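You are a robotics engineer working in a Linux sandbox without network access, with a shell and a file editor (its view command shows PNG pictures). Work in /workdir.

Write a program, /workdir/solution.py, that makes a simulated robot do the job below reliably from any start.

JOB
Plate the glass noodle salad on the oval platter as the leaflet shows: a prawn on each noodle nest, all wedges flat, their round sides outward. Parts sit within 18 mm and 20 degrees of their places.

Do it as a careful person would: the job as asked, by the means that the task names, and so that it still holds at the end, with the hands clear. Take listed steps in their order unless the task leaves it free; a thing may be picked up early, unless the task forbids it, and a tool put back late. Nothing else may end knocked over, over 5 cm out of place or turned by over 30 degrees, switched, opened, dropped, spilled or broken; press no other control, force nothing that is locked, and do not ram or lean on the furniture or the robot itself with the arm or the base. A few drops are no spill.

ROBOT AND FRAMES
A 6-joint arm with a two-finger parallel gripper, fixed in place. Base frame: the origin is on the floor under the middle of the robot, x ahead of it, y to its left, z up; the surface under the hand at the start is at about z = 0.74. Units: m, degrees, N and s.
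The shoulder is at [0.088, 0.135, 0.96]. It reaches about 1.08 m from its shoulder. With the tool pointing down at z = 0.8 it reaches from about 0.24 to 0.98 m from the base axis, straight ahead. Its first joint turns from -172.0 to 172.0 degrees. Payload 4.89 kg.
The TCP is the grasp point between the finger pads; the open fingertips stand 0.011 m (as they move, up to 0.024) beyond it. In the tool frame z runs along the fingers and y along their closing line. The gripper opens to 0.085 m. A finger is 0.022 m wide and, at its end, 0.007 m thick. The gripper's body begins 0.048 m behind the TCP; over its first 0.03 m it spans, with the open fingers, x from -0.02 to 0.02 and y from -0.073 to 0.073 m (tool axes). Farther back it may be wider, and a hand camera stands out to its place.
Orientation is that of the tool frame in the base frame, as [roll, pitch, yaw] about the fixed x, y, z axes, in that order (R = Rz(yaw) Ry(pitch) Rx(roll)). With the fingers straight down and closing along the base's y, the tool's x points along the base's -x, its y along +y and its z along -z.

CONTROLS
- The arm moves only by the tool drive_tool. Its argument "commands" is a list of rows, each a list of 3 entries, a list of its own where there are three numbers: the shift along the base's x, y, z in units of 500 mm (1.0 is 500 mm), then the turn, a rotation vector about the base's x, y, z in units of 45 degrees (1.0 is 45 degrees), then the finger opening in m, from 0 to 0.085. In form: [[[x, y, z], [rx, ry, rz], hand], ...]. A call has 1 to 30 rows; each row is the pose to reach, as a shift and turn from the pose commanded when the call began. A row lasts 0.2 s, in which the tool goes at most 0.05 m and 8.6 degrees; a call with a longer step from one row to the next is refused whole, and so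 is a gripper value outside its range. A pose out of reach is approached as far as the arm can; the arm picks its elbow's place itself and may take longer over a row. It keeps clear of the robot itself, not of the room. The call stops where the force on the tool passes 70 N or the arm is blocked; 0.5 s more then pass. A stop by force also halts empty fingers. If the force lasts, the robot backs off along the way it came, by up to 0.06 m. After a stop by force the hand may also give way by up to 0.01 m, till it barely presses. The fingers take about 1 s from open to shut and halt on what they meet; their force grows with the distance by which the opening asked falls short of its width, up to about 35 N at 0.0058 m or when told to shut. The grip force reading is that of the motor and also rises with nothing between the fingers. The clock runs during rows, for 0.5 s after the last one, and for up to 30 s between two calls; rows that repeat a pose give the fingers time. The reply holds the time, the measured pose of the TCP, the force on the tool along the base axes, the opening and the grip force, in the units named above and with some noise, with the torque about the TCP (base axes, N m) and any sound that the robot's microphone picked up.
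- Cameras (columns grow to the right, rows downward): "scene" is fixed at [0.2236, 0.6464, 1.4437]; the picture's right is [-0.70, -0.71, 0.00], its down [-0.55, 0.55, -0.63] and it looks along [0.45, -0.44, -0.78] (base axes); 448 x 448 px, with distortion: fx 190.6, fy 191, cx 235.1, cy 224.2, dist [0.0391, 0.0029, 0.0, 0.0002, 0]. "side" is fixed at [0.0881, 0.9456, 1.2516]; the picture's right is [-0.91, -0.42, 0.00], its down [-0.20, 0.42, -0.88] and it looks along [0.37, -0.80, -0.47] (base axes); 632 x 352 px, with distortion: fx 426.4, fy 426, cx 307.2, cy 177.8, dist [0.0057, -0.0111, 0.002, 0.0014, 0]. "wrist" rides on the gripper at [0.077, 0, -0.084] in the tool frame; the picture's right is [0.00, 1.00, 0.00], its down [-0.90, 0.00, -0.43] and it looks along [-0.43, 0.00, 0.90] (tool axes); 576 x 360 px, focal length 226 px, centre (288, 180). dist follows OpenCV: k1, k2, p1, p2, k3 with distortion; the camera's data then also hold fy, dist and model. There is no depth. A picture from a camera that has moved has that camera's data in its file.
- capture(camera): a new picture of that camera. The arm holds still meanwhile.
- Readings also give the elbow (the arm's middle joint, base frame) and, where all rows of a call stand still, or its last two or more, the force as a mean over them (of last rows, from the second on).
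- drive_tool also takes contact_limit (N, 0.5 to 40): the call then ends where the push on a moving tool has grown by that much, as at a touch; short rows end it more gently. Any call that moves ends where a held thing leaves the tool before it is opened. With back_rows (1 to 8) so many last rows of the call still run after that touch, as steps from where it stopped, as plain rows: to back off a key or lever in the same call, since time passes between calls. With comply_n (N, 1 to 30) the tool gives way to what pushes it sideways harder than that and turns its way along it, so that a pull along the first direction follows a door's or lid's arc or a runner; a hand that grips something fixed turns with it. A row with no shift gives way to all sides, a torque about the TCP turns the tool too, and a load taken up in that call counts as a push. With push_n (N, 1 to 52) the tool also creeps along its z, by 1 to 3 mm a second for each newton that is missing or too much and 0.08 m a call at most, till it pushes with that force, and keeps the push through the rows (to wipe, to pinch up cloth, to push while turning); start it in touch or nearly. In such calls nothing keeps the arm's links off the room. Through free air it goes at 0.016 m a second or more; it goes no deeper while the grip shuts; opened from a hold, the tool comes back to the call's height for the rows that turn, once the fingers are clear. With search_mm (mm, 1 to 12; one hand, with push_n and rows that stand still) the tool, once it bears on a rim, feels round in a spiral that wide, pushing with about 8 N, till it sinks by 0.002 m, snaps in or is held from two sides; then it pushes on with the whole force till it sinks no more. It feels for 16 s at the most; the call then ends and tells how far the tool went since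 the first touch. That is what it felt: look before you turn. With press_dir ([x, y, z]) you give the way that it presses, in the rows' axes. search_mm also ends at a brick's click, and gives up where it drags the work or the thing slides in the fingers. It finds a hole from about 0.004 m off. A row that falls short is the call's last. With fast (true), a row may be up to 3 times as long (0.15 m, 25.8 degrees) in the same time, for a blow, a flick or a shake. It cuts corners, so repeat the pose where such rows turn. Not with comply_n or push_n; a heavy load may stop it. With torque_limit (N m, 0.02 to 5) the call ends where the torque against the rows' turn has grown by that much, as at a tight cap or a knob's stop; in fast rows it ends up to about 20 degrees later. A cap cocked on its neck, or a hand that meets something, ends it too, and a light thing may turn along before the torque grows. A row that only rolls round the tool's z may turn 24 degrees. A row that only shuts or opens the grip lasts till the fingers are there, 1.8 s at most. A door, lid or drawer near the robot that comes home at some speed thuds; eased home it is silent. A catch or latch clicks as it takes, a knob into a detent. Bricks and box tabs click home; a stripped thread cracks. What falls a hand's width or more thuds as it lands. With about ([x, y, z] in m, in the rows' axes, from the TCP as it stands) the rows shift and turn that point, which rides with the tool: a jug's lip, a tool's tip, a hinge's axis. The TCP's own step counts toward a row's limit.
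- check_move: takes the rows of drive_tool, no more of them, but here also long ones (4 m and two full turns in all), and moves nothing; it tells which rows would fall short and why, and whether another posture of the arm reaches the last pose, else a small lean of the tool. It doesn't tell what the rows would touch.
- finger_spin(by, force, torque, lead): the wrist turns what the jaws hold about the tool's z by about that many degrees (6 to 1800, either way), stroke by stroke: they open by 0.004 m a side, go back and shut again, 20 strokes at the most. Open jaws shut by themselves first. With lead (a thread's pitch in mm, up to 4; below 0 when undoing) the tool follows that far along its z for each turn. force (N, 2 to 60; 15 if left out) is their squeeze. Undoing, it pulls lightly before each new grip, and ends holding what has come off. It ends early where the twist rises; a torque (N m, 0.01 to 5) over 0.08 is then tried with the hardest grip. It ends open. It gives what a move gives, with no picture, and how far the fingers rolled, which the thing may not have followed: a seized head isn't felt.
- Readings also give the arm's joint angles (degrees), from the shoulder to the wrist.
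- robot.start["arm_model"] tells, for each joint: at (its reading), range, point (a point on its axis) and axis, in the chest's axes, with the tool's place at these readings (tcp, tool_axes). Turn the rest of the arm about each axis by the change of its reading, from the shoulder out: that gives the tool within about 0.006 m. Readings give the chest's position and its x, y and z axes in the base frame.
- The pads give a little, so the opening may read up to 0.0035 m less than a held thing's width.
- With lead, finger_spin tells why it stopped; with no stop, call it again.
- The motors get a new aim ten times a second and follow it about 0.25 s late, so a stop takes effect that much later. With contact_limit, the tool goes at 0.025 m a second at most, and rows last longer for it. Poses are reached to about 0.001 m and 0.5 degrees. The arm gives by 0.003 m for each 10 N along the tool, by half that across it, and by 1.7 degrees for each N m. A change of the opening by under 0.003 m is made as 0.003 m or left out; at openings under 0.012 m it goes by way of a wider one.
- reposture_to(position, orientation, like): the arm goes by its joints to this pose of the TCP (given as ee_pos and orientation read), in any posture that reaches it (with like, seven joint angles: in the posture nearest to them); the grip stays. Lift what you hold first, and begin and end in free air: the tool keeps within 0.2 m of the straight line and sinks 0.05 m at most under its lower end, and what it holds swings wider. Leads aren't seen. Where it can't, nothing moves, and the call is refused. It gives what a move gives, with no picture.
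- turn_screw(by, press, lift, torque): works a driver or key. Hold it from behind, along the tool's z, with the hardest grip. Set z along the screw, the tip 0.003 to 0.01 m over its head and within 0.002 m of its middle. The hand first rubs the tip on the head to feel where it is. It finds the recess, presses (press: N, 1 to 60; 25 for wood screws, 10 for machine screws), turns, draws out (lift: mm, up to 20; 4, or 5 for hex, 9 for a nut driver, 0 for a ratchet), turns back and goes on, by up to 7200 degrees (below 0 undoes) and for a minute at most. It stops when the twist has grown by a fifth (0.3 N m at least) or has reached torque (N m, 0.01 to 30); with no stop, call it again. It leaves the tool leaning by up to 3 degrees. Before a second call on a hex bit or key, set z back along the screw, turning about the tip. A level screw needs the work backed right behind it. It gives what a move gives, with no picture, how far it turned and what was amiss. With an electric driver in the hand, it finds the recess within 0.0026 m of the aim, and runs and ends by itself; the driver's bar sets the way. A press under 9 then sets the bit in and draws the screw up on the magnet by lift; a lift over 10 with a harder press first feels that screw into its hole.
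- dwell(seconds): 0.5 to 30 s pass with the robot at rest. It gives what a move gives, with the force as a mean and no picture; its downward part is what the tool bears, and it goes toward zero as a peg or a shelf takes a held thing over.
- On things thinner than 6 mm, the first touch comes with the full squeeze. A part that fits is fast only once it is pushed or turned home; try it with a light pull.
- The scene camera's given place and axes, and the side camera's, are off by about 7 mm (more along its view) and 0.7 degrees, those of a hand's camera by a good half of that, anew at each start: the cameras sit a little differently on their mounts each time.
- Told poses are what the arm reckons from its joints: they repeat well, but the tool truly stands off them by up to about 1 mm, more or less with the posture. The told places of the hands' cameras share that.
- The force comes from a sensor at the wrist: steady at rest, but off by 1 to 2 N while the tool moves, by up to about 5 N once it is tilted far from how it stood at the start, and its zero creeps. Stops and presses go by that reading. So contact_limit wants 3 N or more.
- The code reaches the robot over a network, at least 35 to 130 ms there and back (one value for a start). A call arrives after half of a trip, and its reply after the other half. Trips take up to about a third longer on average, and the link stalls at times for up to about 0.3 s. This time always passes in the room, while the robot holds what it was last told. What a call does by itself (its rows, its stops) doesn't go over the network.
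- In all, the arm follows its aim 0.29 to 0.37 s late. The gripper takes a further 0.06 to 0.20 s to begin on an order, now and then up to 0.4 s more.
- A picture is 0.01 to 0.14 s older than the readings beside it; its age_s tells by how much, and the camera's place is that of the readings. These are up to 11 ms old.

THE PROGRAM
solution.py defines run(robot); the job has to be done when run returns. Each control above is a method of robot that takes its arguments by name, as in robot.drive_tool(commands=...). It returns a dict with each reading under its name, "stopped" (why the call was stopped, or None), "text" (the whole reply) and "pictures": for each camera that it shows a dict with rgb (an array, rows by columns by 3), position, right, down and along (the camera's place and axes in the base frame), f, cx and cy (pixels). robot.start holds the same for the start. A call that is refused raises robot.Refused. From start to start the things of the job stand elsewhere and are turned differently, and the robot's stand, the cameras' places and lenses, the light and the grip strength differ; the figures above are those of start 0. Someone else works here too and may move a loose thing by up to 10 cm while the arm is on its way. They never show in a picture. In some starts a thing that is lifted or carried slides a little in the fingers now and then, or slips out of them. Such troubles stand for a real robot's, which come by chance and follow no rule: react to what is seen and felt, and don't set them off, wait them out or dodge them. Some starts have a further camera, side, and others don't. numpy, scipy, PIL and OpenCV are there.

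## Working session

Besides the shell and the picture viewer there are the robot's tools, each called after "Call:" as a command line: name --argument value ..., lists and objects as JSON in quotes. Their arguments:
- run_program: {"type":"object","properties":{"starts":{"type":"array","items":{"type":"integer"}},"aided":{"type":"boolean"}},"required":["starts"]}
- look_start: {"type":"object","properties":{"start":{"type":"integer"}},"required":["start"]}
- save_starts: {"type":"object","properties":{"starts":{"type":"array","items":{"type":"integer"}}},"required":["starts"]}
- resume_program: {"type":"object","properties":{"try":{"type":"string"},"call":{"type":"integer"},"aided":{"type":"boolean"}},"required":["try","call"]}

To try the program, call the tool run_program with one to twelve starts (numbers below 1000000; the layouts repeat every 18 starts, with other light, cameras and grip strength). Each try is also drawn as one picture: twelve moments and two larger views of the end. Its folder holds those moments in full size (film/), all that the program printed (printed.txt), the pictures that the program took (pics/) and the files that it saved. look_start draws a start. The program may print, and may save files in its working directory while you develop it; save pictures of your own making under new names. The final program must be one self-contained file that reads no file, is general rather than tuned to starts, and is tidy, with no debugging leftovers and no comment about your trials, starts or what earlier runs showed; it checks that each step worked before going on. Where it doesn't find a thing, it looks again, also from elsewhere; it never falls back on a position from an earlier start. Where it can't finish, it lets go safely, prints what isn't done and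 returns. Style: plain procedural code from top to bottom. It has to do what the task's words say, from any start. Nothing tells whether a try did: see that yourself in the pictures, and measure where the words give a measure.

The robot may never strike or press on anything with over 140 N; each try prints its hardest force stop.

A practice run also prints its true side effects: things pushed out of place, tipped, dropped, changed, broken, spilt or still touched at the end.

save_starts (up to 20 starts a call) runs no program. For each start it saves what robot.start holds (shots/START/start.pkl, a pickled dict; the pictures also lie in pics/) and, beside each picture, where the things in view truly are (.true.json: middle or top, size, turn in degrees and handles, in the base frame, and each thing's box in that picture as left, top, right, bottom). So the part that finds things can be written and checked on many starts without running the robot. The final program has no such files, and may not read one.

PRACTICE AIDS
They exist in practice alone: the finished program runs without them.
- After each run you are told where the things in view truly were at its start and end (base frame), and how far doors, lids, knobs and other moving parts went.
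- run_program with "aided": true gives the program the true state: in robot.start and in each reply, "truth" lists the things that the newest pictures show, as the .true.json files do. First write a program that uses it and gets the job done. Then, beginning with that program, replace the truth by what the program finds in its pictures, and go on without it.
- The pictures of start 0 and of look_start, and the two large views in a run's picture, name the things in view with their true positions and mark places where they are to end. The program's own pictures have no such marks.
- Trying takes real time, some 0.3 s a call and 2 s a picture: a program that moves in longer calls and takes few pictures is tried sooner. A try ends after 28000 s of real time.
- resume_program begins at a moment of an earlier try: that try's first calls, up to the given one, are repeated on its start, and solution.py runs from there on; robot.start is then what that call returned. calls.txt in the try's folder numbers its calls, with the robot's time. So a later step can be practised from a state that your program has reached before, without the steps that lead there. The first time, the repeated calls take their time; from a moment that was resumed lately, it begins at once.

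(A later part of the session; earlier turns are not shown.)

```bash
cd /workdir && cat src/i_main.py
```

```text
# ---------------------------------------------------------------- moving a part

def grip_forces(world):
    """Up to three readings of the grip force; single ones may be far off."""
    yield world.state["grip_force"]
    for _ in range(2):
        world.state = world.robot.dwell(seconds=0.5)
        yield world.state["grip_force"]


def grip(world, part, width):
    """Close on a part by small steps until it is held just firmly enough, more firmly if it has slipped before."""
    enough, first, most = SQUEEZE[part.kind]
    enough *= 1.5 if failures_at(world, part) else 1.0
    forces = []
    for gap in width - np.arange(first, most, GRIP_STEP):
        if world.gap < gap + 0.0032:
            set_fingers(world, gap + 0.0036)
        set_fingers(world, gap)
        forces.append(np.median(list(grip_forces(world))))
        trace("grip", round(world.gap, 4), world.state["finger_gap"], [forces[-1]])
        if forces[-1] >= enough or len(forces) > 2 and min(forces[-2:]) >= 0.45 * enough:
            return True
    return forces[-1] >= 0.35


def load_of(plan):
    """Points on the held part, in the tool frame."""
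    return local(plan.grasp, resting(plan.part)[1])


def lifted(world, plan, pose):
    """The tool's pose raised until it and the held part are at travelling height."""
    return aloft(world, pose, np.r_[hand_points(world.gap), load_of(plan)])


def still_held(world, plan):
    """Whether the part is still between the fingers, by the grip force or, as that may be faint, by sight."""
    if any(force > 0.35 for force in grip_forces(world)):
        trace_held(world, plan, None)
        return True
    kind, views = plan.part.kind, [look(world)]
    frame = carried_along(make_pose(0 * UP, np.eye(3)), plan.grasp, tool_pose(world))
    R, spread = frame.R @ plan.part.stance, [0.0015, 0.0015, 0.001] + 3 * [0 if kind in ROUND else 2]
    seen = refine(views, outline_of(kind, R), make_pose(frame.p, R), spread)
    trace_held(world, plan, shape_fit(views, kind, seen))
    return shape_fit(views, kind, seen) > 1


def persist(motion):
    """Make a motion, and take it up again after a stop that was not a touch; tells whether it got to its end."""
    return any(motion() for _ in range(3))


def withdraw(world, gap):
    """Open the fingers and draw them up to travelling height."""
    if world.gap < gap:
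        set_fingers(world, gap)
    here = tool_pose(world)
    clear = shifted(here, 0.025 * away_from(here))
    top = aloft(world, clear, hand_points(gap))
    if not drive(world, through(world, [here, clear, top], 0.012)):
        move(world, top, 0.012)


def reach_down(world, pose, gap):
    """Bring the fingers, opened to a gap, to just above a pose; tells whether they got there."""
    set_fingers(world, gap)
    entry = shifted(pose, 0.025 * away_from(pose))
    return travel(world, aloft(world, entry, hand_points(gap))) and feel_to(world, entry) < 0.004


def pick_up(world, plan):
    """Grip a part and lift it to travelling height; tells whether it came along.

    Where the fingertips have little room under them, they feel for the surface and stay just clear of it.
    """
    part = plan.part
    if reach_down(world, plan.pick, plan.entry_gap):
        feel_to(world, shifted(plan.pick, -0.0025 * plan.snug * UP))
        if plan.snug or world.state["stopped"]:
            move(world, shifted(tool_pose(world), 0.0013 * UP))
    rise = tool_pose(world).p[2] - plan.pick.p[2]
    trace("down", world.state["stopped"], (tool_pose(world).p - plan.pick.p) * 1e3, world.state["force"])
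    if np.linalg.norm(tool_pose(world).p - plan.pick.p) > 0.005 or not grip(world, part, plan.grasp.width):
        withdraw(world, plan.entry_gap)
        return False
    plan.grasp.p = plan.grasp.p + rise * resting(part)[0].R[2]
    world.held = plan
    top = lifted(world, plan, tool_pose(world))
    if persist(lambda: move(world, top, 0.012)) and still_held(world, plan):
        world.parts = all_but(world, part)
        return True
    give_up_hold(world)
    return False


def carry(world, plan, step):
    """Take the held part over its goal, and on to a new one if the platter has moved; tells whether it got there."""
    pace = (0.015, 4.0) if plan.part.kind == "bowl" else (0.03, 7.0)
    for _ in range(3):
        over = lifted(world, plan, tool_at(plan.goal, plan.grasp))
        if not (persist(lambda: travel(world, over, load_of(plan), *pace)) and still_held(world, plan)):
            return False
        if not (on_platter(world, plan.goal) and follow_platter(world)):
            return True
        release = (release_at(world, plan.part, plan.grasp, final_goals(world, plan.part, step))
                   or release_at(world, plan.part, plan.grasp, staging_goals(world, plan.part)))
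        if release is None:
            return False
        plan.goal, plan.exit_gap = release
    return False


def put_down(world, pose, gap):
    """Lower the held part until the tool is at the pose or meets something, and let go."""
    persist(lambda: feel_to(world, pose) < 0.002 or "force" in (world.state["stopped"] or ""))
    trace("placed", (tool_pose(world).p - pose.p) * 1e3, world.state["stopped"], world.state["force"], world.state["grip_force"])
    withdraw(world, gap)
    world.held = None


def give_up_hold(world):
    """Set down right here whatever may still be between the fingers."""
    if world.held is not None:
        here = tool_pose(world)
        points = posed(here, np.r_[hand_points(world.gap), load_of(world.held)])
        floor = np.maximum(support(world, points), parts_height(world.parts, points, 0.002))
        put_down(world, shifted(here, (0.001 - (points[:, 2] - floor).min()) * UP), world.gap + 0.005)


def choose_plan(world, part, step):
    """A move straight to the step's place, or one that rights a tumbled part; else one to a free spot."""
    goals = final_goals(world, part, step) if is_upright(part) else staging_goals(world, part, righting=True)
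    plan = plan_move(world, part, goals)
    for roll in (0, 7, -7, 14, -14):
        plan = plan or plan_move(world, part, staging_goals(world, part), roll)
    return plan


def known(world, kind, point, radius):
    return [part for part in world.parts if part.kind == kind and apart(part.p, point) < radius]


def deliver(world, plan, step):
    """Carry the held part to its goal and set it down; tells whether it is then seen there."""
    if not carry(world, plan, step):
        give_up_hold(world)
        return False
    part, goal = plan.part, plan.goal
    put_down(world, tool_at(goal, plan.grasp), plan.exit_gap)
    world.staged = [] if on_platter(world, goal) else world.staged[-5:] + [goal.p]
    world.parts.append(make_part(part.kind, make_pose(goal.p, goal.R @ part.stance), 0.0))
    inspect(world, goal.p)
    return bool(known(world, part.kind, goal.p, 0.03))


def look_back(world, part):
    """Look along the way by which a part was carried until it turns up."""
    end = at_height(tool_pose(world).p, part.p[2])
    hunt(world, part.kind, np.linspace(end, part.p, int(apart(part.p, end) / 0.1) + 2), 0.09)


def transfer(world, part, step):
    """Look at a part from near by, and move it toward the place of the step or, with no step, aside."""
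    plan = choose_plan(world, part, step)
    inspect(world, part.p, liked=plan and plan.pick.R)
    seen = known(world, part.kind, part.p, 0.015)
    if not seen:
        print(f"The {part.kind} is not where it seemed to be.")
        hunt(world, part.kind, [part.p], 0.2)
        hunt(world, part.kind, [part.p], 0.09)
        return
    part = seen[0]
    if step and (is_done(world, step) or not is_spare(world, part, step)):
        return
    plan = choose_plan(world, part, step)
    trace_plan(part, plan)
    if plan is None:
        world.stuck.append(part)
        world.failed.clear()
    elif not pick_up(world, plan):
        print(f"The {part.kind} did not come up.")
        world.failed.append(plan.pick)
        inspect(world, part.p)
        hunt(world, part.kind, [part.p], 0.09)
    elif not deliver(world, plan, step):
        print(f"The {part.kind} did not get to its place.")
        world.failed.append(plan.pick)
        look_back(world, part)


# ---------------------------------------------------------------- the job

# How far a part may be off its place, in units of 8 mm and 10 degrees: when just set, later on, and at the most.
STRICT, FAIR, LENIENT = 1.0, 1.35, 1.6
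MOST_TRIES = 12


def fits(world, part, step, slack):
    """Whether a part lies as a step of the recipe asks."""
    place = place_of(world, step)
    turned = 0 if part.kind in ROUND else abs(wrap(heading(part.R[:, 0]) - heading(place.R[:, 0])))
    return (part.kind == step[0] and apart(part.p, place.p) < 0.008 * slack and abs(part.p[2] - place.p[2]) < 0.007
            and turned < 10 * slack and is_upright(part) and tilt_of(part.R) < 11 * slack)


def is_done(world, step):
    """Whether a step is seen to be done; less is asked of it once it has been tried a few times."""
    slack = world.slack if world.tries[step] < 3 else LENIENT
    return any(part.sure > 0 and fits(world, part, step, slack) for part in world.parts)


def is_due(world, step):
    """Whether a step is still to be tried; a prawn waits for its nest."""
    ready = step[0] != "prawn" or is_done(world, ("nest", *step[1:3], 0))
    return ready and world.tries[step] < MOST_TRIES and not is_done(world, step)


def is_spare(world, part, step):
    """Whether a part has no place of its own on the platter, unless that of the step."""
    return not any(fits(world, part, other, LENIENT) for other in RECIPE if other != step)


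def spare_parts(world, step):
    """The parts that are free for a step, the nearest first and those that could not be gripped last."""
    spare = [part for part in world.parts if part.kind == step[0] and is_spare(world, part, step)]
    place = place_of(world, step)
    return sorted(spare, key=lambda part: apart(part.p, place.p) + sum(apart(part.p, old.p) < 0.01 for old in world.stuck))


def search(world, step):
    """Look for a missing part: on the platter, over the whole table, at doubtful sightings, and from lower down."""
    kind = step[0]
    print(f"Looking for another {kind}.")
    hunt(world, kind, [place_of(world, step).p], 0.09, turn(UP, 90) @ tool_pose(world).R)
    if spare_parts(world, step):
        return
    hints = [part.p for part in take_stock(world, sweep(world)) if part.kind == kind]
    hunt(world, kind, hints[:4], 0.065)
    hunt(world, kind, posed(world.platter, grid([-0.1, 0.0, 0.1], [-0.04, 0.04], [0.015])), 0.09)
    spots = posed(world.table, grid(np.arange(world.near + 0.08, 0.45, 0.14), np.arange(-0.5, 0.6, 0.2), [0.015]))
    for spot in spots[np.hypot(spots[:, 0], spots[:, 1]) < 1.05]:
        hunt(world, kind, [spot], 0.15, turn(UP, heading(spot)) @ DOWN)


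def in_the_way(world, part, step):
    """What has to go first: a stray part at the step's place, or the nearest neighbour of a part out of reach."""
    if plan_move(world, part, final_goals(world, part, step)):
        return None
    loose = [other for other in world.parts if other is not part and not is_covered(other, world.parts)]
    near = [other for other in loose if apart(other.p, place_of(world, step).p) < 0.06 and is_spare(world, other, None)]
    if not near and any(apart(part.p, old.p) < 0.01 for old in world.stuck):
        near = sorted((other for other in loose if apart(other.p, part.p) < 0.07), key=lambda other: apart(other.p, part.p))
    return next((other for other in near if choose_plan(world, other, None)), None)


def attempt(world, step):
    """One try at a step of the recipe."""
    world.tries[step] += 1
    trace("step", step, world.tries[step], world.state["time"])
    if not spare_parts(world, step):
        search(world, step)
    spare = spare_parts(world, step)
    if not spare:
        world.tries[step] += MOST_TRIES // 2
    elif not is_done(world, step):
        obstacle = in_the_way(world, spare[0], step)
        transfer(world, *((spare[0], step) if obstacle is None else (obstacle, None)))


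def look_over(world):
    """Make sure of every step by new pictures; a nest under its prawn is vouched for by that prawn."""
    for part in world.parts:
        if on_platter(world, part) and not is_covered(part, world.parts):
            part.sure = 0.0
    for step in RECIPE:
        if not is_done(world, step):
            inspect(world, place_of(world, step).p, 0.075, turn(UP, heading(world.platter.p)) @ DOWN)


def plate(world):
    """Work through the recipe and look the platter over, again while something is amiss."""
    for _ in range(5):
        for step in RECIPE:
            while is_due(world, step):
                attempt(world, step)
        world.slack = FAIR
        look_over(world)
        if not any(is_due(world, step) for step in RECIPE):
            return


def run(robot):
    world = SimpleNamespace(
        robot=robot, state=robot.start, gap=OPEN, held=None,
        shoulder=np.array(robot.start["chest position"]) + [0.06, 0, 0], leaflet=None, cloth=None, boards=[],
        parts=[], slack=STRICT, failed=[], stuck=[], staged=[], tries=dict.fromkeys(RECIPE, 0))
    trace_start(world)
    if not survey(world):
        print("Not done: the platter was not found.")
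        return
    trace_world(world)
    plate(world)
    travel(world, camera_over(world.platter.p * [0.8, 0.8, 1], world.table.p[2] + HIGH, heading(world.platter.p)))
    trace_end(world)
    for step in RECIPE:
        if not is_done(world, step):
            print(f"Not done: the {step[0]} at ({step[1]}, {step[2]}) on the platter.")
```

```bash
cd /workdir && ./build.sh && cat src/h_grasp.py src/g_survey.py
```

```text
# ---------------------------------------------------------------- planning a move

# For a part that lies flat: the heights over its underside between which the pads bear on it, and those for the tips.
HOLD_HEIGHTS = {"nest": ((0.010, 0.018), (0.005, 0.008, 0.0115)), "prawn": ((0.004, 0.010), (0.002, 0.004)),
                "bowl": ((0.012, 0.024), (0.007, 0.0115))}
HOLD_HEIGHTS.update(dict.fromkeys(WEDGES, ((0.0, 0.013), (0.0025, 0.005, 0.008, 0.0107))))
TIPPED = 56  # a standing part that is let go at this lean falls flat
FLIPPED = {"prawn": 110, "nest": 122}  # and one that is upside down falls on its other side
# Soft food is dented when the jaws are sent more than a millimetre under its width, so they close by small steps.
GRIP_STEP = 0.0004
# By kind: the grip force that is enough, and how far under the part's width the jaws are sent at first and at most.
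SQUEEZE = {"nest": (1.4, 0.0008, 0.006), "prawn": (0.8, 0.0, 0.006), "bowl": (10.0, 0.003, 0.006)}
SQUEEZE.update(dict.fromkeys(WEDGES, (1.0, 0.0004, 0.004)))


def resting(part):
    """A part's frame with z up as it lies, and its body in that frame."""
    return make_pose(part.p, part.R @ part.stance.T), BODY[part.kind] @ part.stance.T


def closing_ways(part):
    """Directions in which the fingers may close on a part, in its resting frame, each with its cost."""
    if is_standing(part) or part.kind in WEDGES:
        return [(0, 0.0), (180, 0.0), (90, 5.0), (-90, 5.0)]
    return [(angle, 1.5 * abs(np.sin(np.radians(angle))) * (part.kind == "prawn")) for angle in range(0, 360, 15)]


def hold_heights(part, level):
    """The heights between which the pads bear on a part that is widest at a level, and those for the tips."""
    if is_upright(part):
        return HOLD_HEIGHTS[part.kind]
    tips = np.unique(np.maximum(level + np.array([0.0015, -0.001, -0.004, -0.007]), 0.0016))
    return (max(level - 0.004, 0.0), max(level + 0.004, 0.005)), tips


def grasps(world, part, roll):
    """Ways to hold a part, as tool poses in its resting frame, the best first; roll leans the pads on its sides."""
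    frame, body = resting(part)
    bottom = body[:, 2].min()
    now = yaw_and_lean(world, tool_pose(world))[0]
    pitches = [0, 12, -12, 24, -24, 35, -35] + [46, -46, 51, -51, 60, -60, 71, -71] * (not is_upright(part))
    options = []
    for angle, way_cost in closing_ways(part):
        spin = turn(UP, angle)
        spots = body @ spin
        sides = [spots[sign * spots[:, 1] > (sign * spots[:, 1]).max() - 0.0003].mean(0) for sign in (-1, 1)]
        width, middle = np.ptp(spots[:, 1]), np.mean(sides, axis=0)
        (low, high), tip_heights = hold_heights(part, middle[2] - bottom)
        bearings = np.array([[[side[0], side[1], bottom + z] for z in np.linspace(low, high, 27)] for side in sides])
        twist = abs(yaw_and_lean(world, make_pose(frame.p, frame.R @ spin @ DOWN))[0] - now)
        for pitch in pitches:
            R = turn([1, 0, 0], roll) @ turn([0, 1, 0], pitch) @ DOWN
            for height, offset in grid(tip_heights, np.arange(-0.012, 0.0121, 0.004)):
                tip = np.array([middle[0] + offset, middle[1], bottom + height + 0.011 * abs(R[2, 0])])
                on_pad = (bearings - tip) @ R
                overlap = ((np.abs(on_pad[..., 0]) < 0.0085) & (on_pad[..., 2] < 0)).mean(1).min() * (high - low)
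                if overlap > 0.0019:
                    cost = way_cost + abs(pitch) / 8 + 150 * abs(offset) + 0.012 / overlap + 40 * height + twist / 200
                    options.append(make_pose(spin @ (tip - tip_of(width) * R[:, 2]), spin @ R, width=width, cost=cost))
    return sorted(options, key=lambda grasp: grasp.cost)


def tool_at(frame, grasp):
    return make_pose(posed(frame, grasp.p), frame.R @ grasp.R)


def away_from(pose):
    """The way up along which the pads slide past what is between them."""
    return unit(UP - pose.R[2, 1] * pose.R[:, 1])


def access(world, pose, width, load, parts, gaps):
    """The widest of the gaps with which the fingers get to the pose and away again, or None."""
    if (headroom(world, pose, hand_points(width), parts) < 0.0004
            or headroom(world, aloft(world, pose, np.r_[hand_points(width), load]), load, parts) < 0.004):
        return None
    for gap in gaps:
        if all(headroom(world, shifted(pose, back * away_from(pose)), hand_points(gap), parts) > 0.0004
               for back in (0.0, 0.01, 0.04)):
            return gap
    return None


def release_at(world, part, grasp, goals):
    """The first of the goals at which a part held so can be let go, and the fingers' gap for that; or None."""
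    load, others = local(grasp, resting(part)[1]), all_but(world, part)
    for goal in goals:
        gap = access(world, tool_at(goal, grasp), grasp.width, load, others, grasp.width + np.array([0.008, 0.005]))
        if gap is not None:
            return goal, gap
    return None


def plan_move(world, part, goals, roll=0):
    """The best way to bring a part's resting frame to one of the goals, or None.

    At the goal the fingers have to stand side by side, so that neither is under the part, and not to lie too flat.
    """
    frame, body = resting(part)
    ups, costs = np.array([goal.R[2] for goal in goals]), np.array([goal.cost for goal in goals])
    best = None
    for grasp in grasps(world, part, roll) if goals else ():
        if best is not None and grasp.cost > best.cost:
            break
        pick = tool_at(frame, grasp)
        suited = (np.abs(ups @ grasp.R[:, 1]) < 0.245) & (ups @ grasp.R[:, 2] < -0.3)
        failures = sum(abs(pick.R[:, 1] @ old.R[:, 1]) > 0.9 for old in failures_at(world, part))
        if failures > 1 or not suited.any():
            continue
        gaps = grasp.width + np.array([0.013, 0.009, 0.006])
        entry_gap = access(world, pick, grasp.width, local(grasp, body), all_but(world, part), gaps)
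        if entry_gap is None:
            continue
        snug = headroom(world, pick, hand_points(entry_gap), []) < 0.0018
        cost = grasp.cost + 200 * (gaps[0] - entry_gap) + snug + 3 * failures
        suited &= cost + costs < (np.inf if best is None else best.cost)
        release = release_at(world, part, grasp, [goals[k] for k in np.flatnonzero(suited)])
        if release is not None:
            best = SimpleNamespace(part=part, grasp=grasp, pick=pick, entry_gap=entry_gap, snug=snug,
                                   goal=release[0], exit_gap=release[1], cost=cost + release[0].cost)
    return best


def failures_at(world, part):
    """The tool poses from which a part lying about here has not come along."""
    return [pick for pick in world.failed if apart(pick.p, part.p) < 0.025]


def all_but(world, part):
    return [other for other in world.parts if other is not part and not rides_on(other, part)]


def has_room(world, body, parts):
    """Whether a body can be set there without landing on anything but its support."""
    return (body[:, 2].min() > parts_height(parts, body, 0.0005).max() - 0.002
            and not furniture(world, body, 0.012).any())


def usable(world, part, goals):
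    """The goals that have room for a part, the best first."""
    frame, body = resting(part)
    goals = [goal for goal in goals if has_room(world, posed(goal, body), all_but(world, part))]
    return sorted(goals, key=lambda goal: goal.cost + angle_between(goal.R, frame.R) / 360)


def place_of(world, step):
    """The pose that a step of the recipe asks for; that of a prawn is drawn toward the middle of its nest."""
    kind, x, y, yaw = step
    p = posed(world.platter, [x, y, SIZE[kind][2] / 2 + (kind == "prawn") * SIZE["nest"][2]])
    for part in world.parts:
        if kind == "prawn" and part.kind == "nest" and apart(part.p, p) < 0.015:
            p = at_height((part.p + p) / 2, p[2])
    return make_pose(p, world.platter.R @ turn(UP, yaw))


def final_goals(world, part, step):
    """Poses for a part's resting frame at its place: any turn for a round part, and a little aside if need be."""
    if step is None or not is_upright(part):
        return []
    place = place_of(world, step)
    yaws = range(0, 360, 15) if part.kind in ROUND else [0]
    outward = unit(at_height(place.p - world.platter.p, 0.0))
    shifts = [(0.0, 0 * UP)] + [(500 * way, way * turn(UP, angle) @ outward)
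                                for way in (0.003, 0.006) for angle in range(0, 360, 90)]
    return usable(world, part, [make_pose(place.p + shift + 0.0005 * UP, place.R @ turn(UP, yaw), cost=cost)
                                for cost, shift in shifts for yaw in yaws])


def righting_turns(part):
    """Turns of a tumbled part's resting frame after which it falls flat, right side up, when it is let go."""
    if not is_standing(part):
        return [turn(axis, FLIPPED[part.kind]) for axis in COMPASS[::2]]
    return turn([1, 0, 0], [-TIPPED, TIPPED] if part.kind in WEDGES else [-TIPPED])


def free_spots(world, part, shunned):
    """Flat spots with room for a part and the hand, away from the shunned ones: roomy ones in easy reach first."""
    spots = posed(world.table, grid(np.arange(world.near + 0.07, 0.25, 0.015), np.arange(-0.5, 0.5, 0.015), [0.0]))
    spots = spots[oval_size(local(world.platter, spots)) > RIM]
    strain = np.abs(np.hypot(spots[:, 0], spots[:, 1]) - 0.62)
    order = np.argsort(np.linalg.norm(spots - part.p, axis=1) + 3 * strain)
    others, free = all_but(world, part), []
    for room, berth, most_strain in ((0.05, 0.08, 0.18), (0.04, 0.05, 0.23), (0.03, 0.03, 0.28)):
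        around = np.r_[ring(room / 2, 0.0, 12), ring(room, 0.0, 16)]
        for spot in spots[order[strain[order] < most_strain]]:
            if len(free) < 4 and all(apart(spot, other) > 0.07 for other in free + shunned):
                levels = support(world, spot + around)
                if (np.ptp(levels) < 1e-4 and not parts_height(others, spot + around, 0.015).any()
                        and not furniture(world, spot + around, berth).any()):
                    free.append(at_height(spot, levels[0]))
    return free


def staging_goals(world, part, righting=False):
    """Poses on free spots from which a part can be gripped anew: righted, or as it lies but on a spot not yet tried."""
    free = free_spots(world, part, [] if righting else world.staged)
    goals = []
    for lean in righting_turns(part) if righting else [np.eye(3)]:
        for rise in (0.001, 0.003, 0.006) if righting else (0.0005,):
            lift = (rise - (resting(part)[1] @ lean[2]).min()) * UP
            goals += [make_pose(spot + lift, R, cost=0.3 * rank + 200 * rise)
                      for rank, spot in enumerate(free) for R in turn(UP, np.arange(0, 360, 30)) @ lean]
    return usable(world, part, goals)
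# ---------------------------------------------------------------- looking round

DIRECT = 0.03  # a look is trusted in full this far round its aim


def camera_over(point, z, yaw):
    """The upright tool pose at height z whose camera is over the point."""
    R = turn(UP, yaw) @ DOWN
    return make_pose(at_height(point - 0.077 * R[:, 0], z), R)


def find_platter(world):
    """Bring the hand over the platter and give its rough pose, or None."""
    start = world.robot.start
    level = at_height([0.3, 0.15], 0.74 + LEAF_HEIGHT)
    z = level[2] + HIGH
    guess = spot_platter([make_view(picture) for picture in start["pictures"].values()], level, 0.8, 0.02)
    here = tool_pose(world)
    move(world, make_pose(at_height(here.p, z), here.R))
    hunches = [] if guess is None else [guess.p]
    for spot in hunches + [turn(UP, azimuth) @ [0.55, 0, level[2]] for azimuth in (25, 50, 0)]:
        move(world, camera_over(spot - 0.05 * unit(at_height(spot, 0.0)), z, heading(spot)))
        views = [make_view(snap(world))]
        rough = spot_platter(views, spot, 0.4, 0.02)
        if rough is not None:
            return spot_platter(views, rough.p, 0.04, 0.005)
    return None


def calibrate(world, platter):
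    """Measure the platter, the hand camera's mount and the rim's white by pictures all round and a touch on the leaf."""
    pictures = []
    for height, yaws in ((HIGH, (0, 80, 140)), (0.15, (140, 50, -40, -140)), (HIGH, (-140, -80))):
        for yaw in heading(platter.p) - 12 + np.array(yaws):
            move(world, camera_over(platter.p - 0.04 * turn(UP, yaw)[:, 0], platter.p[2] + height, yaw))
            pictures.append(snap(world))
    platter, mount, _ = fit_leaf(pictures, platter, np.zeros(6), True)
    set_fingers(world, 0.0)
    on_leaf = make_pose(platter.p + tip_of(0.0) * UP, turn(UP, heading(platter.p)) @ DOWN)
    move(world, shifted(on_leaf, 0.1 * UP))
    move(world, shifted(on_leaf, 0.025 * UP))
    drive(world, line(world, tool_pose(world), shifted(on_leaf, -0.02 * UP), 0.002), contact_limit=4)
    trace("touch", world.state["ee_pos"], world.state["force"], world.state["stopped"])
    if world.state["stopped"]:
        platter.p[2] = world.state["ee_pos"][2] - tip_of(0.0)
    move(world, shifted(on_leaf, 0.15 * UP))
    set_fingers(world, OPEN)
    world.platter, world.mount, agreeing = fit_leaf(pictures, platter, mount, True)
    views = [make_view(picture, world.mount) for picture in pictures]
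    world.white = rim_white(views, world.platter)
    world.views = [develop(view, world.white) for view in views]
    trace("calibrated", world.platter.p, heading(world.platter.R[:, 0]), world.mount * 1e3, agreeing)
    return agreeing > 200


def sweep(world):
    """Pictures of the whole table from above."""
    views = []
    for row, x in enumerate((world.near + 0.07, 0.0, 0.16)):
        for y in (0.35, 0.0, -0.35)[::(-1) ** row]:
            spot = posed(world.table, [x, y, 0.0])
            yaws = heading(world.table.R[:, 0]) + np.array([0, 15, -15])
            poses = [camera_over(spot * [pull, pull, 1], spot[2] + HIGH, yaw) for pull in (1, 0.92, 0.84) for yaw in yaws]
            pose = next((pose for pose in poses if headroom(world, pose, hand_points(OPEN), []) > 0.01), None)
            if pose is not None and travel(world, pose):
                views.append(look(world))
    return views


def is_missing(world, kind):
    return sum(part.kind == kind for part in world.parts) < sum(step[0] == kind for step in RECIPE)


def take_stock(world, views):
    """Replace what is known of the parts that lie about by the surest that the views show; gives the other sightings."""
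    found = find_parts(world, views, world.table.p, 0.7)
    world.parts = [part for part in world.parts if on_platter(world, part) or not is_upright(part)]
    others = []
    for part in found:
        if not any(clashes(part, other) for other in world.parts):
            (world.parts if is_missing(world, part.kind) else others).append(part)
    trace_parts("stock", world.parts)
    return others


def survey(world):
    """Find the platter, map the table and find the parts; tells whether that worked."""
    platter = find_platter(world)
    if platter is None or not calibrate(world, platter):
        return False
    map_table(world)
    map_leaflet(world)
    world.views += sweep(world)
    map_table(world)
    map_leaflet(world)
    map_boards_and_cloth(world)
    if world.platter.R[:, 1] @ world.table.R[:, 0] < 0:
        world.platter.R = turn(UP, 180) @ world.platter.R
    take_stock(world, world.views)
    return True


def on_platter(world, part):
    return oval_size(local(world.platter, part.p)) < 1.05


def viewpoints(world, point, standoff, liked):
    """Pairs of tool poses from which the point is seen straight down and from the side, the handiest first."""
    options = []
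    for yaw, pitch, extra in grid(np.arange(0, 360, 20), [0, 15, -15, 30, -30], [0.0, 0.05, 0.16]):
        R = turn(UP, heading(-liked[:, 0]) + yaw) @ turn([0, 1, 0], pitch) @ DOWN
        options.append((abs(wrap(yaw)) / 60 + abs(pitch) / 10 + 60 * extra, R, standoff + extra))
    for _, R, distance in sorted(options, key=lambda option: option[0]):
        pair = [make_pose(point - R @ offset, R) for offset in ([0.04 + 0.3 * distance, 0, distance + 0.01], [0, 0, distance])]
        pair = [aloft(world, pose, hand_points(OPEN)) for pose in pair]
        if all(headroom(world, pose, hand_points(OPEN), world.parts, 0.005) > 0.008 for pose in pair):
            yield pair


def aloft(world, pose, points):
    """The pose, raised as far as the points on the tool need to be at travelling height."""
    return shifted(pose, max(world.table.p[2] + CRUISE - posed(pose, points)[:, 2].min(), 0.0) * UP)


def find_tumbled(world, views, point, radius, found, sought):
    """Tumbled parts: those known at the point that are not found for sure, and a missing one of the sought kind."""
    clear = [part for part in found if part.sure > SURE]
    doubts = [(part.kind, part.p) for part in world.parts
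              if apart(part.p, point) < DIRECT and not is_covered(part, clear)
              and not any(other.kind == part.kind and apart(other.p, part.p) < DIRECT for other in clear)]
    if sought and all(any(clashes(part, old) for old in world.parts) for part in clear if part.kind == sought):
        for level in world.table.p[2] + np.array([0.005, 0.02, 0.04]):
            for spot in spots_for(world, views, sought, point, radius, level):
                explained = any(apart(spot, part.p) < 0.012 and spot[2] < part.p[2] + 0.03 for part in clear)
                if not explained and all(kind != sought or apart(spot, other) > 0.008 for kind, other in doubts):
                    doubts.append((sought, spot))
    tumbled = []
    for kind, spot in doubts:
        if all(in_sight(world, view, spot) for view in views):
            others = [part for part in clear + world.parts if part.kind != kind or apart(part.p, spot) > 0.02]
            tumbled.append(identify_tumbled(world, views, kind, spot, others))
    return [part for part in surest(tumbled)
            if all(other.sure < min(SURE, part.sure - 0.3) for other in found if clashes(part, other))]


def update_parts(world, views, point, radius, sought):
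    """Bring what is known of the parts round a point up to date; gives the doubtful sightings of the sought kind.

    A part has to show in the newest view, and only one that should lie right at the point is struck off if it doesn't.
    """
    def in_view(part, rule):
        return apart(part.p, point) < radius and rule(in_sight(world, view, part.p) for view in views)

    def is_gone(part):
        glimpsed = part.sure > 1 and any(other.kind == part.kind and apart(other.p, part.p) < 0.004 for other in found)
        return apart(part.p, point) < DIRECT and in_view(part, all) and not (glimpsed or is_covered(part, found))

    found = find_parts(world, views, point, radius, [part for part in world.parts if in_view(part, all)])
    found = surest(found + find_tumbled(world, views, point, radius, found, sought))
    found = [part for part in found if not in_view(part, all) or shape_fit(views[-1:], part.kind, part) > 0.5]
    trace_look(world, point, views, found)
    world.parts = [part for part in world.parts if not is_gone(part)]
    for part in found:
        rivals = [other for other in world.parts if clashes(part, other)]
        better = in_view(part, all) and not is_covered(part, found) and (part.sure > SURE or apart(part.p, point) < DIRECT)
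        if part.sure > 1 and in_view(part, any) and (better or not rivals):
            world.parts = [other for other in world.parts if not clashes(part, other)] + [part]
    return [part for part in found if part.kind == sought and not any(clashes(part, other) for other in world.parts)]


def inspect(world, point, standoff=0.065, liked=None, sought=None):
    """Look at a point from two places and update the parts round it; gives the doubtful sightings of the sought kind."""
    if world.gap != OPEN:
        set_fingers(world, OPEN)
    pairs = viewpoints(world, point, standoff, tool_pose(world).R if liked is None else liked)
    for pair, _ in zip(pairs, range(6)):
        views = [look(world) for pose in pair if travel(world, pose)]
        if len(views) == 2:
            return update_parts(world, views, point, 0.02 + 0.8 * standoff, sought)
    return []


def hunt(world, kind, points, standoff, liked=None):
    """Look at one point after another, and closely at doubtful sightings, while a part of that kind is missing."""
    for point in points:
        for hint in inspect(world, point, standoff, liked, kind)[:2] if is_missing(world, kind) else ():
            if is_missing(world, kind):
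                inspect(world, hint.p, sought=kind)


def follow_platter(world):
    """Check in a new picture where the platter is; tells whether it has moved, and with it what lies on it."""
    old, picture = world.platter, snap(world)
    new, _, agreeing = fit_leaf([picture], old, world.mount, False)
    trace("platter", (new.p - old.p) * 1e3, angle_between(new.R, old.R), agreeing)
    rough = spot_platter([make_view(picture, world.mount)], old.p, 0.13, 0.007) if agreeing < 25 else None
    if rough is not None:
        rough.R = rough.R if rough.R[:, 0] @ old.R[:, 0] > 0 else turn(UP, 180) @ rough.R
        new, _, agreeing = fit_leaf([picture], rough, world.mount, False)
    if agreeing < 25 or (apart(new.p, old.p) < 0.004 and angle_between(new.R, old.R) < 2.5):
        return False
    for part in [part for part in world.parts if on_platter(world, part)]:
        vars(part).update(vars(carried_along(part, old, new)))
    world.platter = new
    return True
```

```bash
cd /workdir && cat t42.py tr.sh ed.py exp/drops.py src/z_trace.py; ls runs
```

```text
# all grip sequences by kind and width
import glob,re,sys,collections,numpy as np
G=collections.defaultdict(list)
for f in sorted(sum((glob.glob(f'runs/{a}*/trace.txt') for a in sys.argv[2:]),[])):
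    cur=None
    for l in open(f):
        if l.startswith('. plan'):
            a=l.split(); cur=dict(run=f.split('/')[1],kind=a[2],w=float(a[6]),seq=[],held=[],fail=False,lean=int(a[12])); G[a[2],round(cur['w']*1e3/3)*3 if a[2]!='prawn' else 0].append(cur)
        elif cur and l.startswith('. grip'):
            a=l.split(); cur['seq'].append((float(a[2]),float(a[3]),float(a[4].strip('[]'))))
        elif cur and l.startswith('. held'): cur['held'].append(float(re.search(r' f([-\d.]+)',l).group(1)))
        elif cur and 'did not come up' in l: cur['fail']=True
for key,g in sorted(G.items()):
    g=[c for c in g if c['seq']]
    print(key,len(g),'fails',sum(c['fail'] for c in g))
    if sys.argv[1]=='stat':
        n=max(len(c['seq']) for c in g)
        for k in range(min(n,7)):
            r=[c['seq'][k] for c in g if len(c['seq'])>k and not c['fail']]
            if r: print('   step',k,'n',len(r),'asked',round(np.median([x[0] for x in r])*1e3,1),'read',np.percentile([x[1]*1e3 for x in r],[10,50,90]).round(1),'force',np.percentile([x[2] for x in r],[5,25,50,75,95]).round(1))
    elif key[0]==sys.argv[1]:
        for c in g:
            if len(c['seq'])>3 or c['fail']: print('  ',c['run'][1:3]+'/'+c['run'][9:],f"{c['seq'][0][0]*1e3:.1f}",' '.join(f'{x[2]}' for x in c['seq']),'| held',c['held'],'FAIL'*c['fail'])
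#!/bin/sh
# tr.sh dir 'from-pattern' n width : compact trace
grep -v -E "^. (platter|end)" runs/$1/trace.txt | awk '/^. grip/{g=g" "$3":"$5; next} {if(g!=""){print ". grip"g; g=""} print}' | sed -n "/$2/,\$p" | head -$3 | sed 's/stopped in row [0-9]*: the force on the tool changed[^[]*/TOUCH /; s/ cost / c/; s/ snug False//' | cut -c1-${4:-170}
def edit(p, *pairs):
    s=open(p).read()
    for a,b in pairs:
        if isinstance(a,tuple):
            i=s.index(a[0]); j=s.index(a[1],i) if a[1] else len(s); s=s[:i]+b+s[j:]
        else:
            assert s.count(a)==1,(p,a,s.count(a)); s=s.replace(a,b)
    open(p,'w').write(s)

# ---- dev only: let go of a part on the way now and then, to try the recovery
_rows=rows_to; RNG=None
def rows_to(world,poses):
    global RNG
    RNG=RNG or np.random.default_rng(int(abs(world.mount[0])*1e7)) if hasattr(world,'mount') else None
    rows=_rows(world,poses)
    if world.held is not None and len(rows)>4 and apart(poses[0].p,poses[-1].p)>.1 and not hasattr(world.held,'dropped') and RNG.random()<.3:
        k=int(RNG.integers(len(rows)//3,len(rows))); world.held.dropped=True; trace('DROP',world.held.part.kind,poses[k].p,local(world.platter,poses[k].p))
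        for r in rows[max(k-2,0):k+1]: r[2]+=.008
        rows.append(rows[-1][:2]+[float(world.gap)])
    return rows


import pickle, time
LOG = SimpleNamespace(looks=[], held=[], t0=time.time())
def fmt(a):
    if isinstance(a, (np.ndarray, list)) and len(a) and not isinstance(a[0], str): return str(np.round(np.asarray(a, float), 4).tolist())
    return str(round(float(a), 4)) if isinstance(a, (float, np.floating)) else str(a)
LOG.lines=[]
_print=print
def print(*a):
    LOG.lines.append(' '.join(map(str,a)))
    if not str(a[0]).startswith('.') or 'time' in str(a[0]): _print(*a)
def trace(*a): print('.', *map(fmt, a))
def show(q):
    t = ''
    T = [t for t in LOG.world.state.get('truth') or [] if q.kind in t['name'] and apart(np.array(t['centre']), q.p) < .02]
    if T: t = f" err{np.round((q.p - T[0]['centre']) * 1e3).astype(int).tolist()},{wrap(heading(q.R[:, 0]) - T[0]['yaw']) * (q.kind not in ROUND):.0f},t{T[0]['tilt']}"
    return f"{q.kind}{np.round(q.p * 1e3).astype(int).tolist()} y{heading(q.R[:, 0]):.0f} t{tilt_of(q.R):.0f}{'F' if q.R[2, 2] < -.5 else ''} s{q.sure:.2f}{t}"
def trace_parts(name, parts): print('.', name, ' | '.join(map(show, parts)))
def trace_look(world, point, views, found):
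    LOG.looks.append((point, [v.picture for v in views], world.state.get('truth'), world.platter))
    trace_parts(f'look{len(LOG.looks) - 1}', sorted(found, key=lambda q: apart(q.p, point))[:7])
def trace_plan(part, plan):
    if plan is None: return print('. no plan')
    print(f". plan {part.kind} cost {plan.cost:.1f} width {plan.grasp.width:.4f} entry {plan.entry_gap:.4f} snug {plan.snug} lean {tilt_of(plan.pick.R):.0f} rel {fmt(plan.grasp.p)} goal {fmt(plan.goal.p)} {'' if on_platter(LOG.world, plan.goal) else 'STAGE'}")
def trace_held(world, plan, score):
    tool = tool_pose(world); frame = carried_along(make_pose(0 * UP, np.eye(3)), plan.grasp, tool)
    T = [t for t in world.state.get('truth') or [] if plan.part.kind in t['name'] and np.linalg.norm(np.array(t['centre']) - frame.p) < .03]
    true = T and f"true {fmt(np.round((T[0]['centre'] - frame.p) @ tool.R * 1e3, 1))} y{wrap(T[0]['yaw'] - heading(frame.R[:, 0])):.0f} t{T[0]['tilt']}"
    print(f". held {plan.part.kind} {score and round(score, 2)} f{world.state['grip_force']} {true}")
def trace_start(world): LOG.world = world
def trace_world(world):
    LOG.survey = dict({k: v for k, v in vars(world).items() if k not in ('robot', 'views')}, pictures=[v.picture for v in world.views])
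    LOG.survey = pickle.loads(pickle.dumps(LOG.survey))
    print('. table', fmt([heading(world.table.R[:, 0]), world.near, world.far, world.right, world.left]), 'boards', [fmt(b.half * 2) for b in world.boards], 'leaflet', world.leaflet and fmt(world.leaflet.p))
def trace_end(world):
    for step in RECIPE:
        pl = place_of(world, step)
        for q in world.parts:
            if q.kind == step[0] and apart(q.p, pl.p) < .025: print('. end', step, np.round(local(world.platter, q.p)[:2] * 1e3, 1), round(wrap(heading(q.R[:, 0]) - heading(pl.R[:, 0]))) * (q.kind not in ROUND), round(tilt_of(q.R)), round(q.sure, 2), world.tries[step])
    print('. time', world.state['time'], 'real', round(time.time() - LOG.t0))
_run = run
def run(robot):
    try: _run(robot)
    finally: open('trace.txt','w').write('\n'.join(LOG.lines)+'\n'); pickle.dump(dict(survey=getattr(LOG, 'survey', None), looks=LOG.looks, held=LOG.held), open('log.pkl', 'wb'))
002_start0
003_start0
004_start0
005_start0
005_start13
005_start2
005_start5
006_start0
006_start1
006_start2
006_start3
006_start4
006_start5
006_start6
006_start7
006_start8
007_start10
007_start11
007_start12
007_start13
007_start14
007_start15
007_start16
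007_start17
007_start9
008_start3
009_start0
009_start17
009_start6
009_start8
010_start0
010_start8
011_start18
011_start27
011_start30
011_start35
012_start36
012_start53
012_start54
012_start71
012_start72
012_start90
013_start17
013_start35
013_start53
013_start71
014_start19
014_start20
014_start22
014_start23
014_start25
014_start28
014_start29
014_start31
014_start32
014_start33
014_start34
015_start4
015_start8
016_start4
016_start8
017_start1
017_start2
017_start3
017_start5
017_start6
017_start7
```

```bash
cd /workdir && export OMP_NUM_THREADS=1 OPENBLAS_NUM_THREADS=1; python t42.py stat 014 015 016 017; python t42.py tomato 014 017 | cut -c1-200
```

```text
('bowl', 51) 19 fails 0
   step 0 n 19 asked 47.0 read [48.6 49.2 49.7] force [ 2.7 16.2 17.6 18.  29. ]
   step 1 n 4 asked 46.6 read [48.7 49.2 49.6] force [3.5 3.6 3.8 4.  4.1]
   step 2 n 4 asked 46.2 read [48.7 49.2 49.6] force [3.6 3.8 4.  4.  4. ]
   step 3 n 4 asked 45.8 read [48.7 49.2 49.6] force [ 3.6  3.6  3.8  8.1 18. ]
   step 4 n 3 asked 45.4 read [48.6 48.8 49.4] force [ 3.9  3.9  3.9 12.  18.6]
   step 5 n 2 asked 45.0 read [48.6 48.7 48.8] force [3.9 3.9 4.  4.  4. ]
   step 6 n 2 asked 44.6 read [48.6 48.7 48.8] force [19.8 19.9 20.  20.1 20.2]
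('lime', 12) 1 fails 0
   step 0 n 1 asked 12.6 read [13.2 13.2 13.2] force [0.6 0.6 0.6 0.6 0.6]
   step 1 n 1 asked 12.2 read [12.8 12.8 12.8] force [1.7 1.7 1.7 1.7 1.7]
('lime', 18) 40 fails 0
   step 0 n 40 asked 18.6 read [18.7 18.9 19.1] force [0.  0.1 0.2 0.4 1. ]
   step 1 n 35 asked 18.2 read [18.3 18.7 18.9] force [0.  0.1 0.4 1.  1.3]
   step 2 n 19 asked 17.8 read [18.2 18.4 18.4] force [1.1 1.3 1.6 1.8 2. ]
('lime', 39) 2 fails 1
   step 0 n 1 asked 37.6 read [37.2 37.2 37.2] force [0. 0. 0. 0. 0.]
   step 1 n 1 asked 37.2 read [37.2 37.2 37.2] force [0. 0. 0. 0. 0.]
   step 2 n 1 asked 36.8 read [37.2 37.2 37.2] force [0. 0. 0. 0. 0.]
   step 3 n 1 asked 36.4 read [36.9 36.9 36.9] force [0.5 0.5 0.5 0.5 0.5]
   step 4 n 1 asked 36.0 read [36.9 36.9 36.9] force [0. 0. 0. 0. 0.]
   step 5 n 1 asked 35.6 read [36.4 36.4 36.4] force [1. 1. 1. 1. 1.]
('nest', 51) 109 fails 2
   step 0 n 107 asked 51.2 read [50.8 51.2 51.7] force [0.  0.  0.1 0.7 1. ]
   step 1 n 99 asked 50.8 read [50.8 51.1 51.6] force [0.  0.1 0.1 0.9 1.5]
   step 2 n 80 asked 50.4 read [50.4 50.8 51.2] force [0.  0.1 0.6 1.1 1.5]
   step 3 n 55 asked 50.0 read [50.  50.4 50.8] force [0.  0.1 0.1 0.8 1.9]
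   step 4 n 42 asked 49.6 read [49.7 50.  50.4] force [0.  0.1 0.1 0.9 1.4]
   step 5 n 39 asked 49.2 read [49.7 49.7 50. ] force [0.5 0.7 0.9 1.1 1.5]
   step 6 n 29 asked 48.8 read [49.3 49.7 49.7] force [0.5 0.8 1.2 1.8 2.1]
('onion', 21) 80 fails 1
   step 0 n 79 asked 20.6 read [20.7 20.8 20.8] force [0.  0.  0.1 0.5 1. ]
   step 1 n 72 asked 20.2 read [20.4 20.7 20.8] force [0.  0.1 0.4 1.2 1.7]
   step 2 n 44 asked 19.8 read [20.3 20.4 20.5] force [1.1 1.5 1.7 1.9 2.4]
('prawn', 0) 77 fails 1
   step 0 n 76 asked 39.8 read [39.2 40.1 40.5] force [0.  0.  0.1 0.1 0.1]
   step 1 n 75 asked 39.4 read [39.  39.2 39.8] force [0.  0.  0.1 0.1 0.1]
   step 2 n 74 asked 39.0 read [38.8 39.1 39.2] force [0.  0.  0.1 0.1 0.2]
   step 3 n 74 asked 38.6 read [38.4 38.8 39.1] force [0.  0.1 0.2 0.6 0.9]
   step 4 n 63 asked 38.2 read [38.4 38.4 38.9] force [0.  0.2 0.5 0.7 1.2]
   step 5 n 34 asked 37.8 read [37.6 38.4 38.4] force [0.1 0.7 1.  1.3 1.5]
   step 6 n 10 asked 37.2 read [37.2 37.6 37.8] force [0.  0.2 0.7 0.8 1.2]
('tomato', 12) 2 fails 0
   step 0 n 2 asked 12.6 read [12.9 12.9 12.9] force [0.7 0.8 0.8 0.9 1. ]
   step 1 n 2 asked 12.2 read [12.4 12.4 12.4] force [1.3 1.4 1.4 1.4 1.5]
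   step 2 n 1 asked 11.8 read [12.4 12.4 12.4] force [2.5 2.5 2.5 2.5 2.5]
('tomato', 24) 84 fails 10
   step 0 n 74 asked 24.6 read [24.3 24.6 25.1] force [0.  0.  0.1 0.5 0.8]
   step 1 n 70 asked 24.2 read [24.3 24.4 24.8] force [0.  0.  0.1 0.8 1.2]
   step 2 n 58 asked 23.8 read [23.9 24.  24.4] force [0.6 0.9 1.1 1.3 1.5]
   step 3 n 8 asked 23.4 read [23.9 24.  24. ] force [1.1 1.2 1.3 1.5 2.1]
('tomato', 45) 24 fails 21
   step 0 n 3 asked 45.6 read [45.4 46.  46. ] force [0.1 0.2 0.3 0.4 0.4]
   step 1 n 3 asked 45.2 read [45.3 45.3 45.5] force [0.1 0.3 0.5 0.6 0.7]
   step 2 n 3 asked 44.8 read [44.2 45.3 45.3] force [0.1 0.4 0.7 1.8 2.6]
   step 3 n 1 asked 44.4 read [44.4 44.4 44.4] force [0.1 0.1 0.1 0.1 0.1]
   step 4 n 1 asked 44.0 read [44.4 44.4 44.4] force [0. 0. 0. 0. 0.]
   step 5 n 1 asked 43.6 read [43.7 43.7 43.7] force [0.6 0.6 0.6 0.6 0.6]
   step 6 n 1 asked 43.2 read [43.7 43.7 43.7] force [0.9 0.9 0.9 0.9 0.9]
('bowl', 51) 19 fails 0
('lime', 12) 1 fails 0
('lime', 18) 40 fails 0
('lime', 39) 2 fails 1
('nest', 51) 61 fails 2
('onion', 21) 80 fails 1
('prawn', 0) 71 fails 1
('tomato', 12) 2 fails 0
('tomato', 24) 84 fails 10
   14/23 24.6 0.0 0.0 0.7 1.8 | held [1.8, 1.6] 
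   14/25 24.6 0.2 0.2 0.6 1.1 | held [1.6, 1.6] 
   14/25 24.6 0.0 0.1 0.6 1.2 | held [1.9, 1.6] 
   14/25 24.6 0.6 0.9 | held [0.0] FAIL
   14/31 24.6 0.2 0.1 0.7 1.2 | held [0.7, 1.3] 
   14/34 24.6 0.1 0.1 0.6 1.1 | held [1.2, 1.0] 
   17/3 24.6 0.1 0.1 0.7 1.4 | held [1.5, 1.5] 
   17/5 24.6 0.0 0.1 0.8 0.1 0.0 0.1 0.0 0.0 0.0 | held [] FAIL
   17/5 24.6 0.0 0.0 0.1 0.1 0.0 0.1 0.1 0.1 0.0 | held [] FAIL
   17/5 24.6 0.0 0.0 0.8 0.0 0.0 0.0 0.1 0.1 0.1 | held [] FAIL
   17/5 24.6 0.0 0.1 0.1 0.1 0.0 0.0 0.1 0.1 0.0 | held [] FAIL
   17/5 24.6 0.1 0.1 0.0 0.1 0.1 0.1 0.1 0.0 0.1 | held [] FAIL
   17/5 24.6 0.1 0.1 0.1 0.1 0.0 0.1 0.0 0.1 0.1 | held [] FAIL
   17/5 24.6 0.0 0.0 0.0 0.1 0.0 0.0 0.1 0.0 0.0 | held [] FAIL
   17/5 24.6 0.1 0.1 0.1 0.1 0.1 0.0 0.0 0.1 0.0 | held [] FAIL
   17/6 24.6 0.1 0.1 0.6 2.3 | held [2.0, 2.1] 
   17/7 24.6 0.1 0.0 0.9 1.4 | held [1.4, 1.5] 
   17/7 24.6 0.7 0.0 0.1 0.0 0.2 0.1 0.3 0.0 0.3 | held [] FAIL
('tomato', 45) 24 fails 21
   17/3 45.6 0.0 0.1 0.0 0.2 0.3 0.3 0.3 0.4 0.3 | held [] FAIL
   17/3 45.6 0.1 0.1 0.1 0.1 0.1 0.1 0.1 0.1 0.1 | held [] FAIL
   17/3 45.6 0.1 0.1 0.0 0.2 0.9 0.5 | held [0.0] FAIL
   17/3 45.6 0.1 0.1 0.0 0.0 0.1 0.1 0.1 0.1 0.1 | held [] FAIL
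   17/3 45.6 0.1 0.3 0.1 0.2 0.0 0.3 0.6 0.5 | held [0.1] FAIL
   17/3 45.6 0.4 0.0 0.0 0.5 0.2 0.4 0.0 0.6 0.1 | held [] FAIL
   17/3 45.6 0.0 0.1 0.1 0.0 0.1 0.2 0.6 0.4 0.1 | held [] FAIL
   17/3 45.6 0.0 0.8 0.6 0.1 0.0 0.1 0.5 0.3 0.8 | held [0.0] FAIL
   17/3 45.6 0.0 0.1 0.0 0.0 0.1 0.0 0.0 0.0 0.0 | held [] FAIL
   17/3 45.6 0.1 0.0 0.1 0.0 0.0 0.1 0.0 0.1 0.4 | held [0.0] FAIL
   17/3 45.6 0.0 0.1 0.1 0.0 0.0 0.1 0.0 0.0 0.0 | held [] FAIL
   17/3 45.6 0.1 0.1 0.1 0.1 0.1 0.1 0.1 0.0 0.1 | held [] FAIL
   17/3 45.6 0.1 0.0 0.1 0.0 0.1 0.1 0.0 0.0 0.1 | held [] FAIL
   17/3 45.6 0.0 0.0 0.1 0.1 0.0 0.1 0.0 0.0 0.0 | held [] FAIL
   17/5 45.6 0.1 0.2 0.1 1.4 0.1 0.3 0.1 0.2 0.5 | held [0.1] FAIL
   17/5 45.6 0.1 0.1 0.0 0.1 0.0 0.6 0.9 0.6 0.7 | held [0.5, 0.0] 
   17/5 45.6 0.1 0.0 0.0 0.6 0.4 0.9 0.1 0.1 0.0 | held [] FAIL
   17/5 45.6 0.1 0.1 0.1 0.0 0.0 0.1 0.1 0.1 0.0 | held [] FAIL
   17/5 45.6 0.1 0.0 0.1 0.0 0.0 0.0 0.0 0.1 0.1 | held [] FAIL
   17/5 45.6 0.1 0.1 0.1 0.0 0.0 0.1 0.1 0.0 0.1 | held [] FAIL
   17/5 45.6 0.1 0.1 0.0 0.0 0.1 0.0 0.1 0.0 0.0 | held [] FAIL
   17/5 45.6 0.1 0.0 0.0 0.1 0.0 0.1 0.0 0.1 0.0 | held [] FAIL
```

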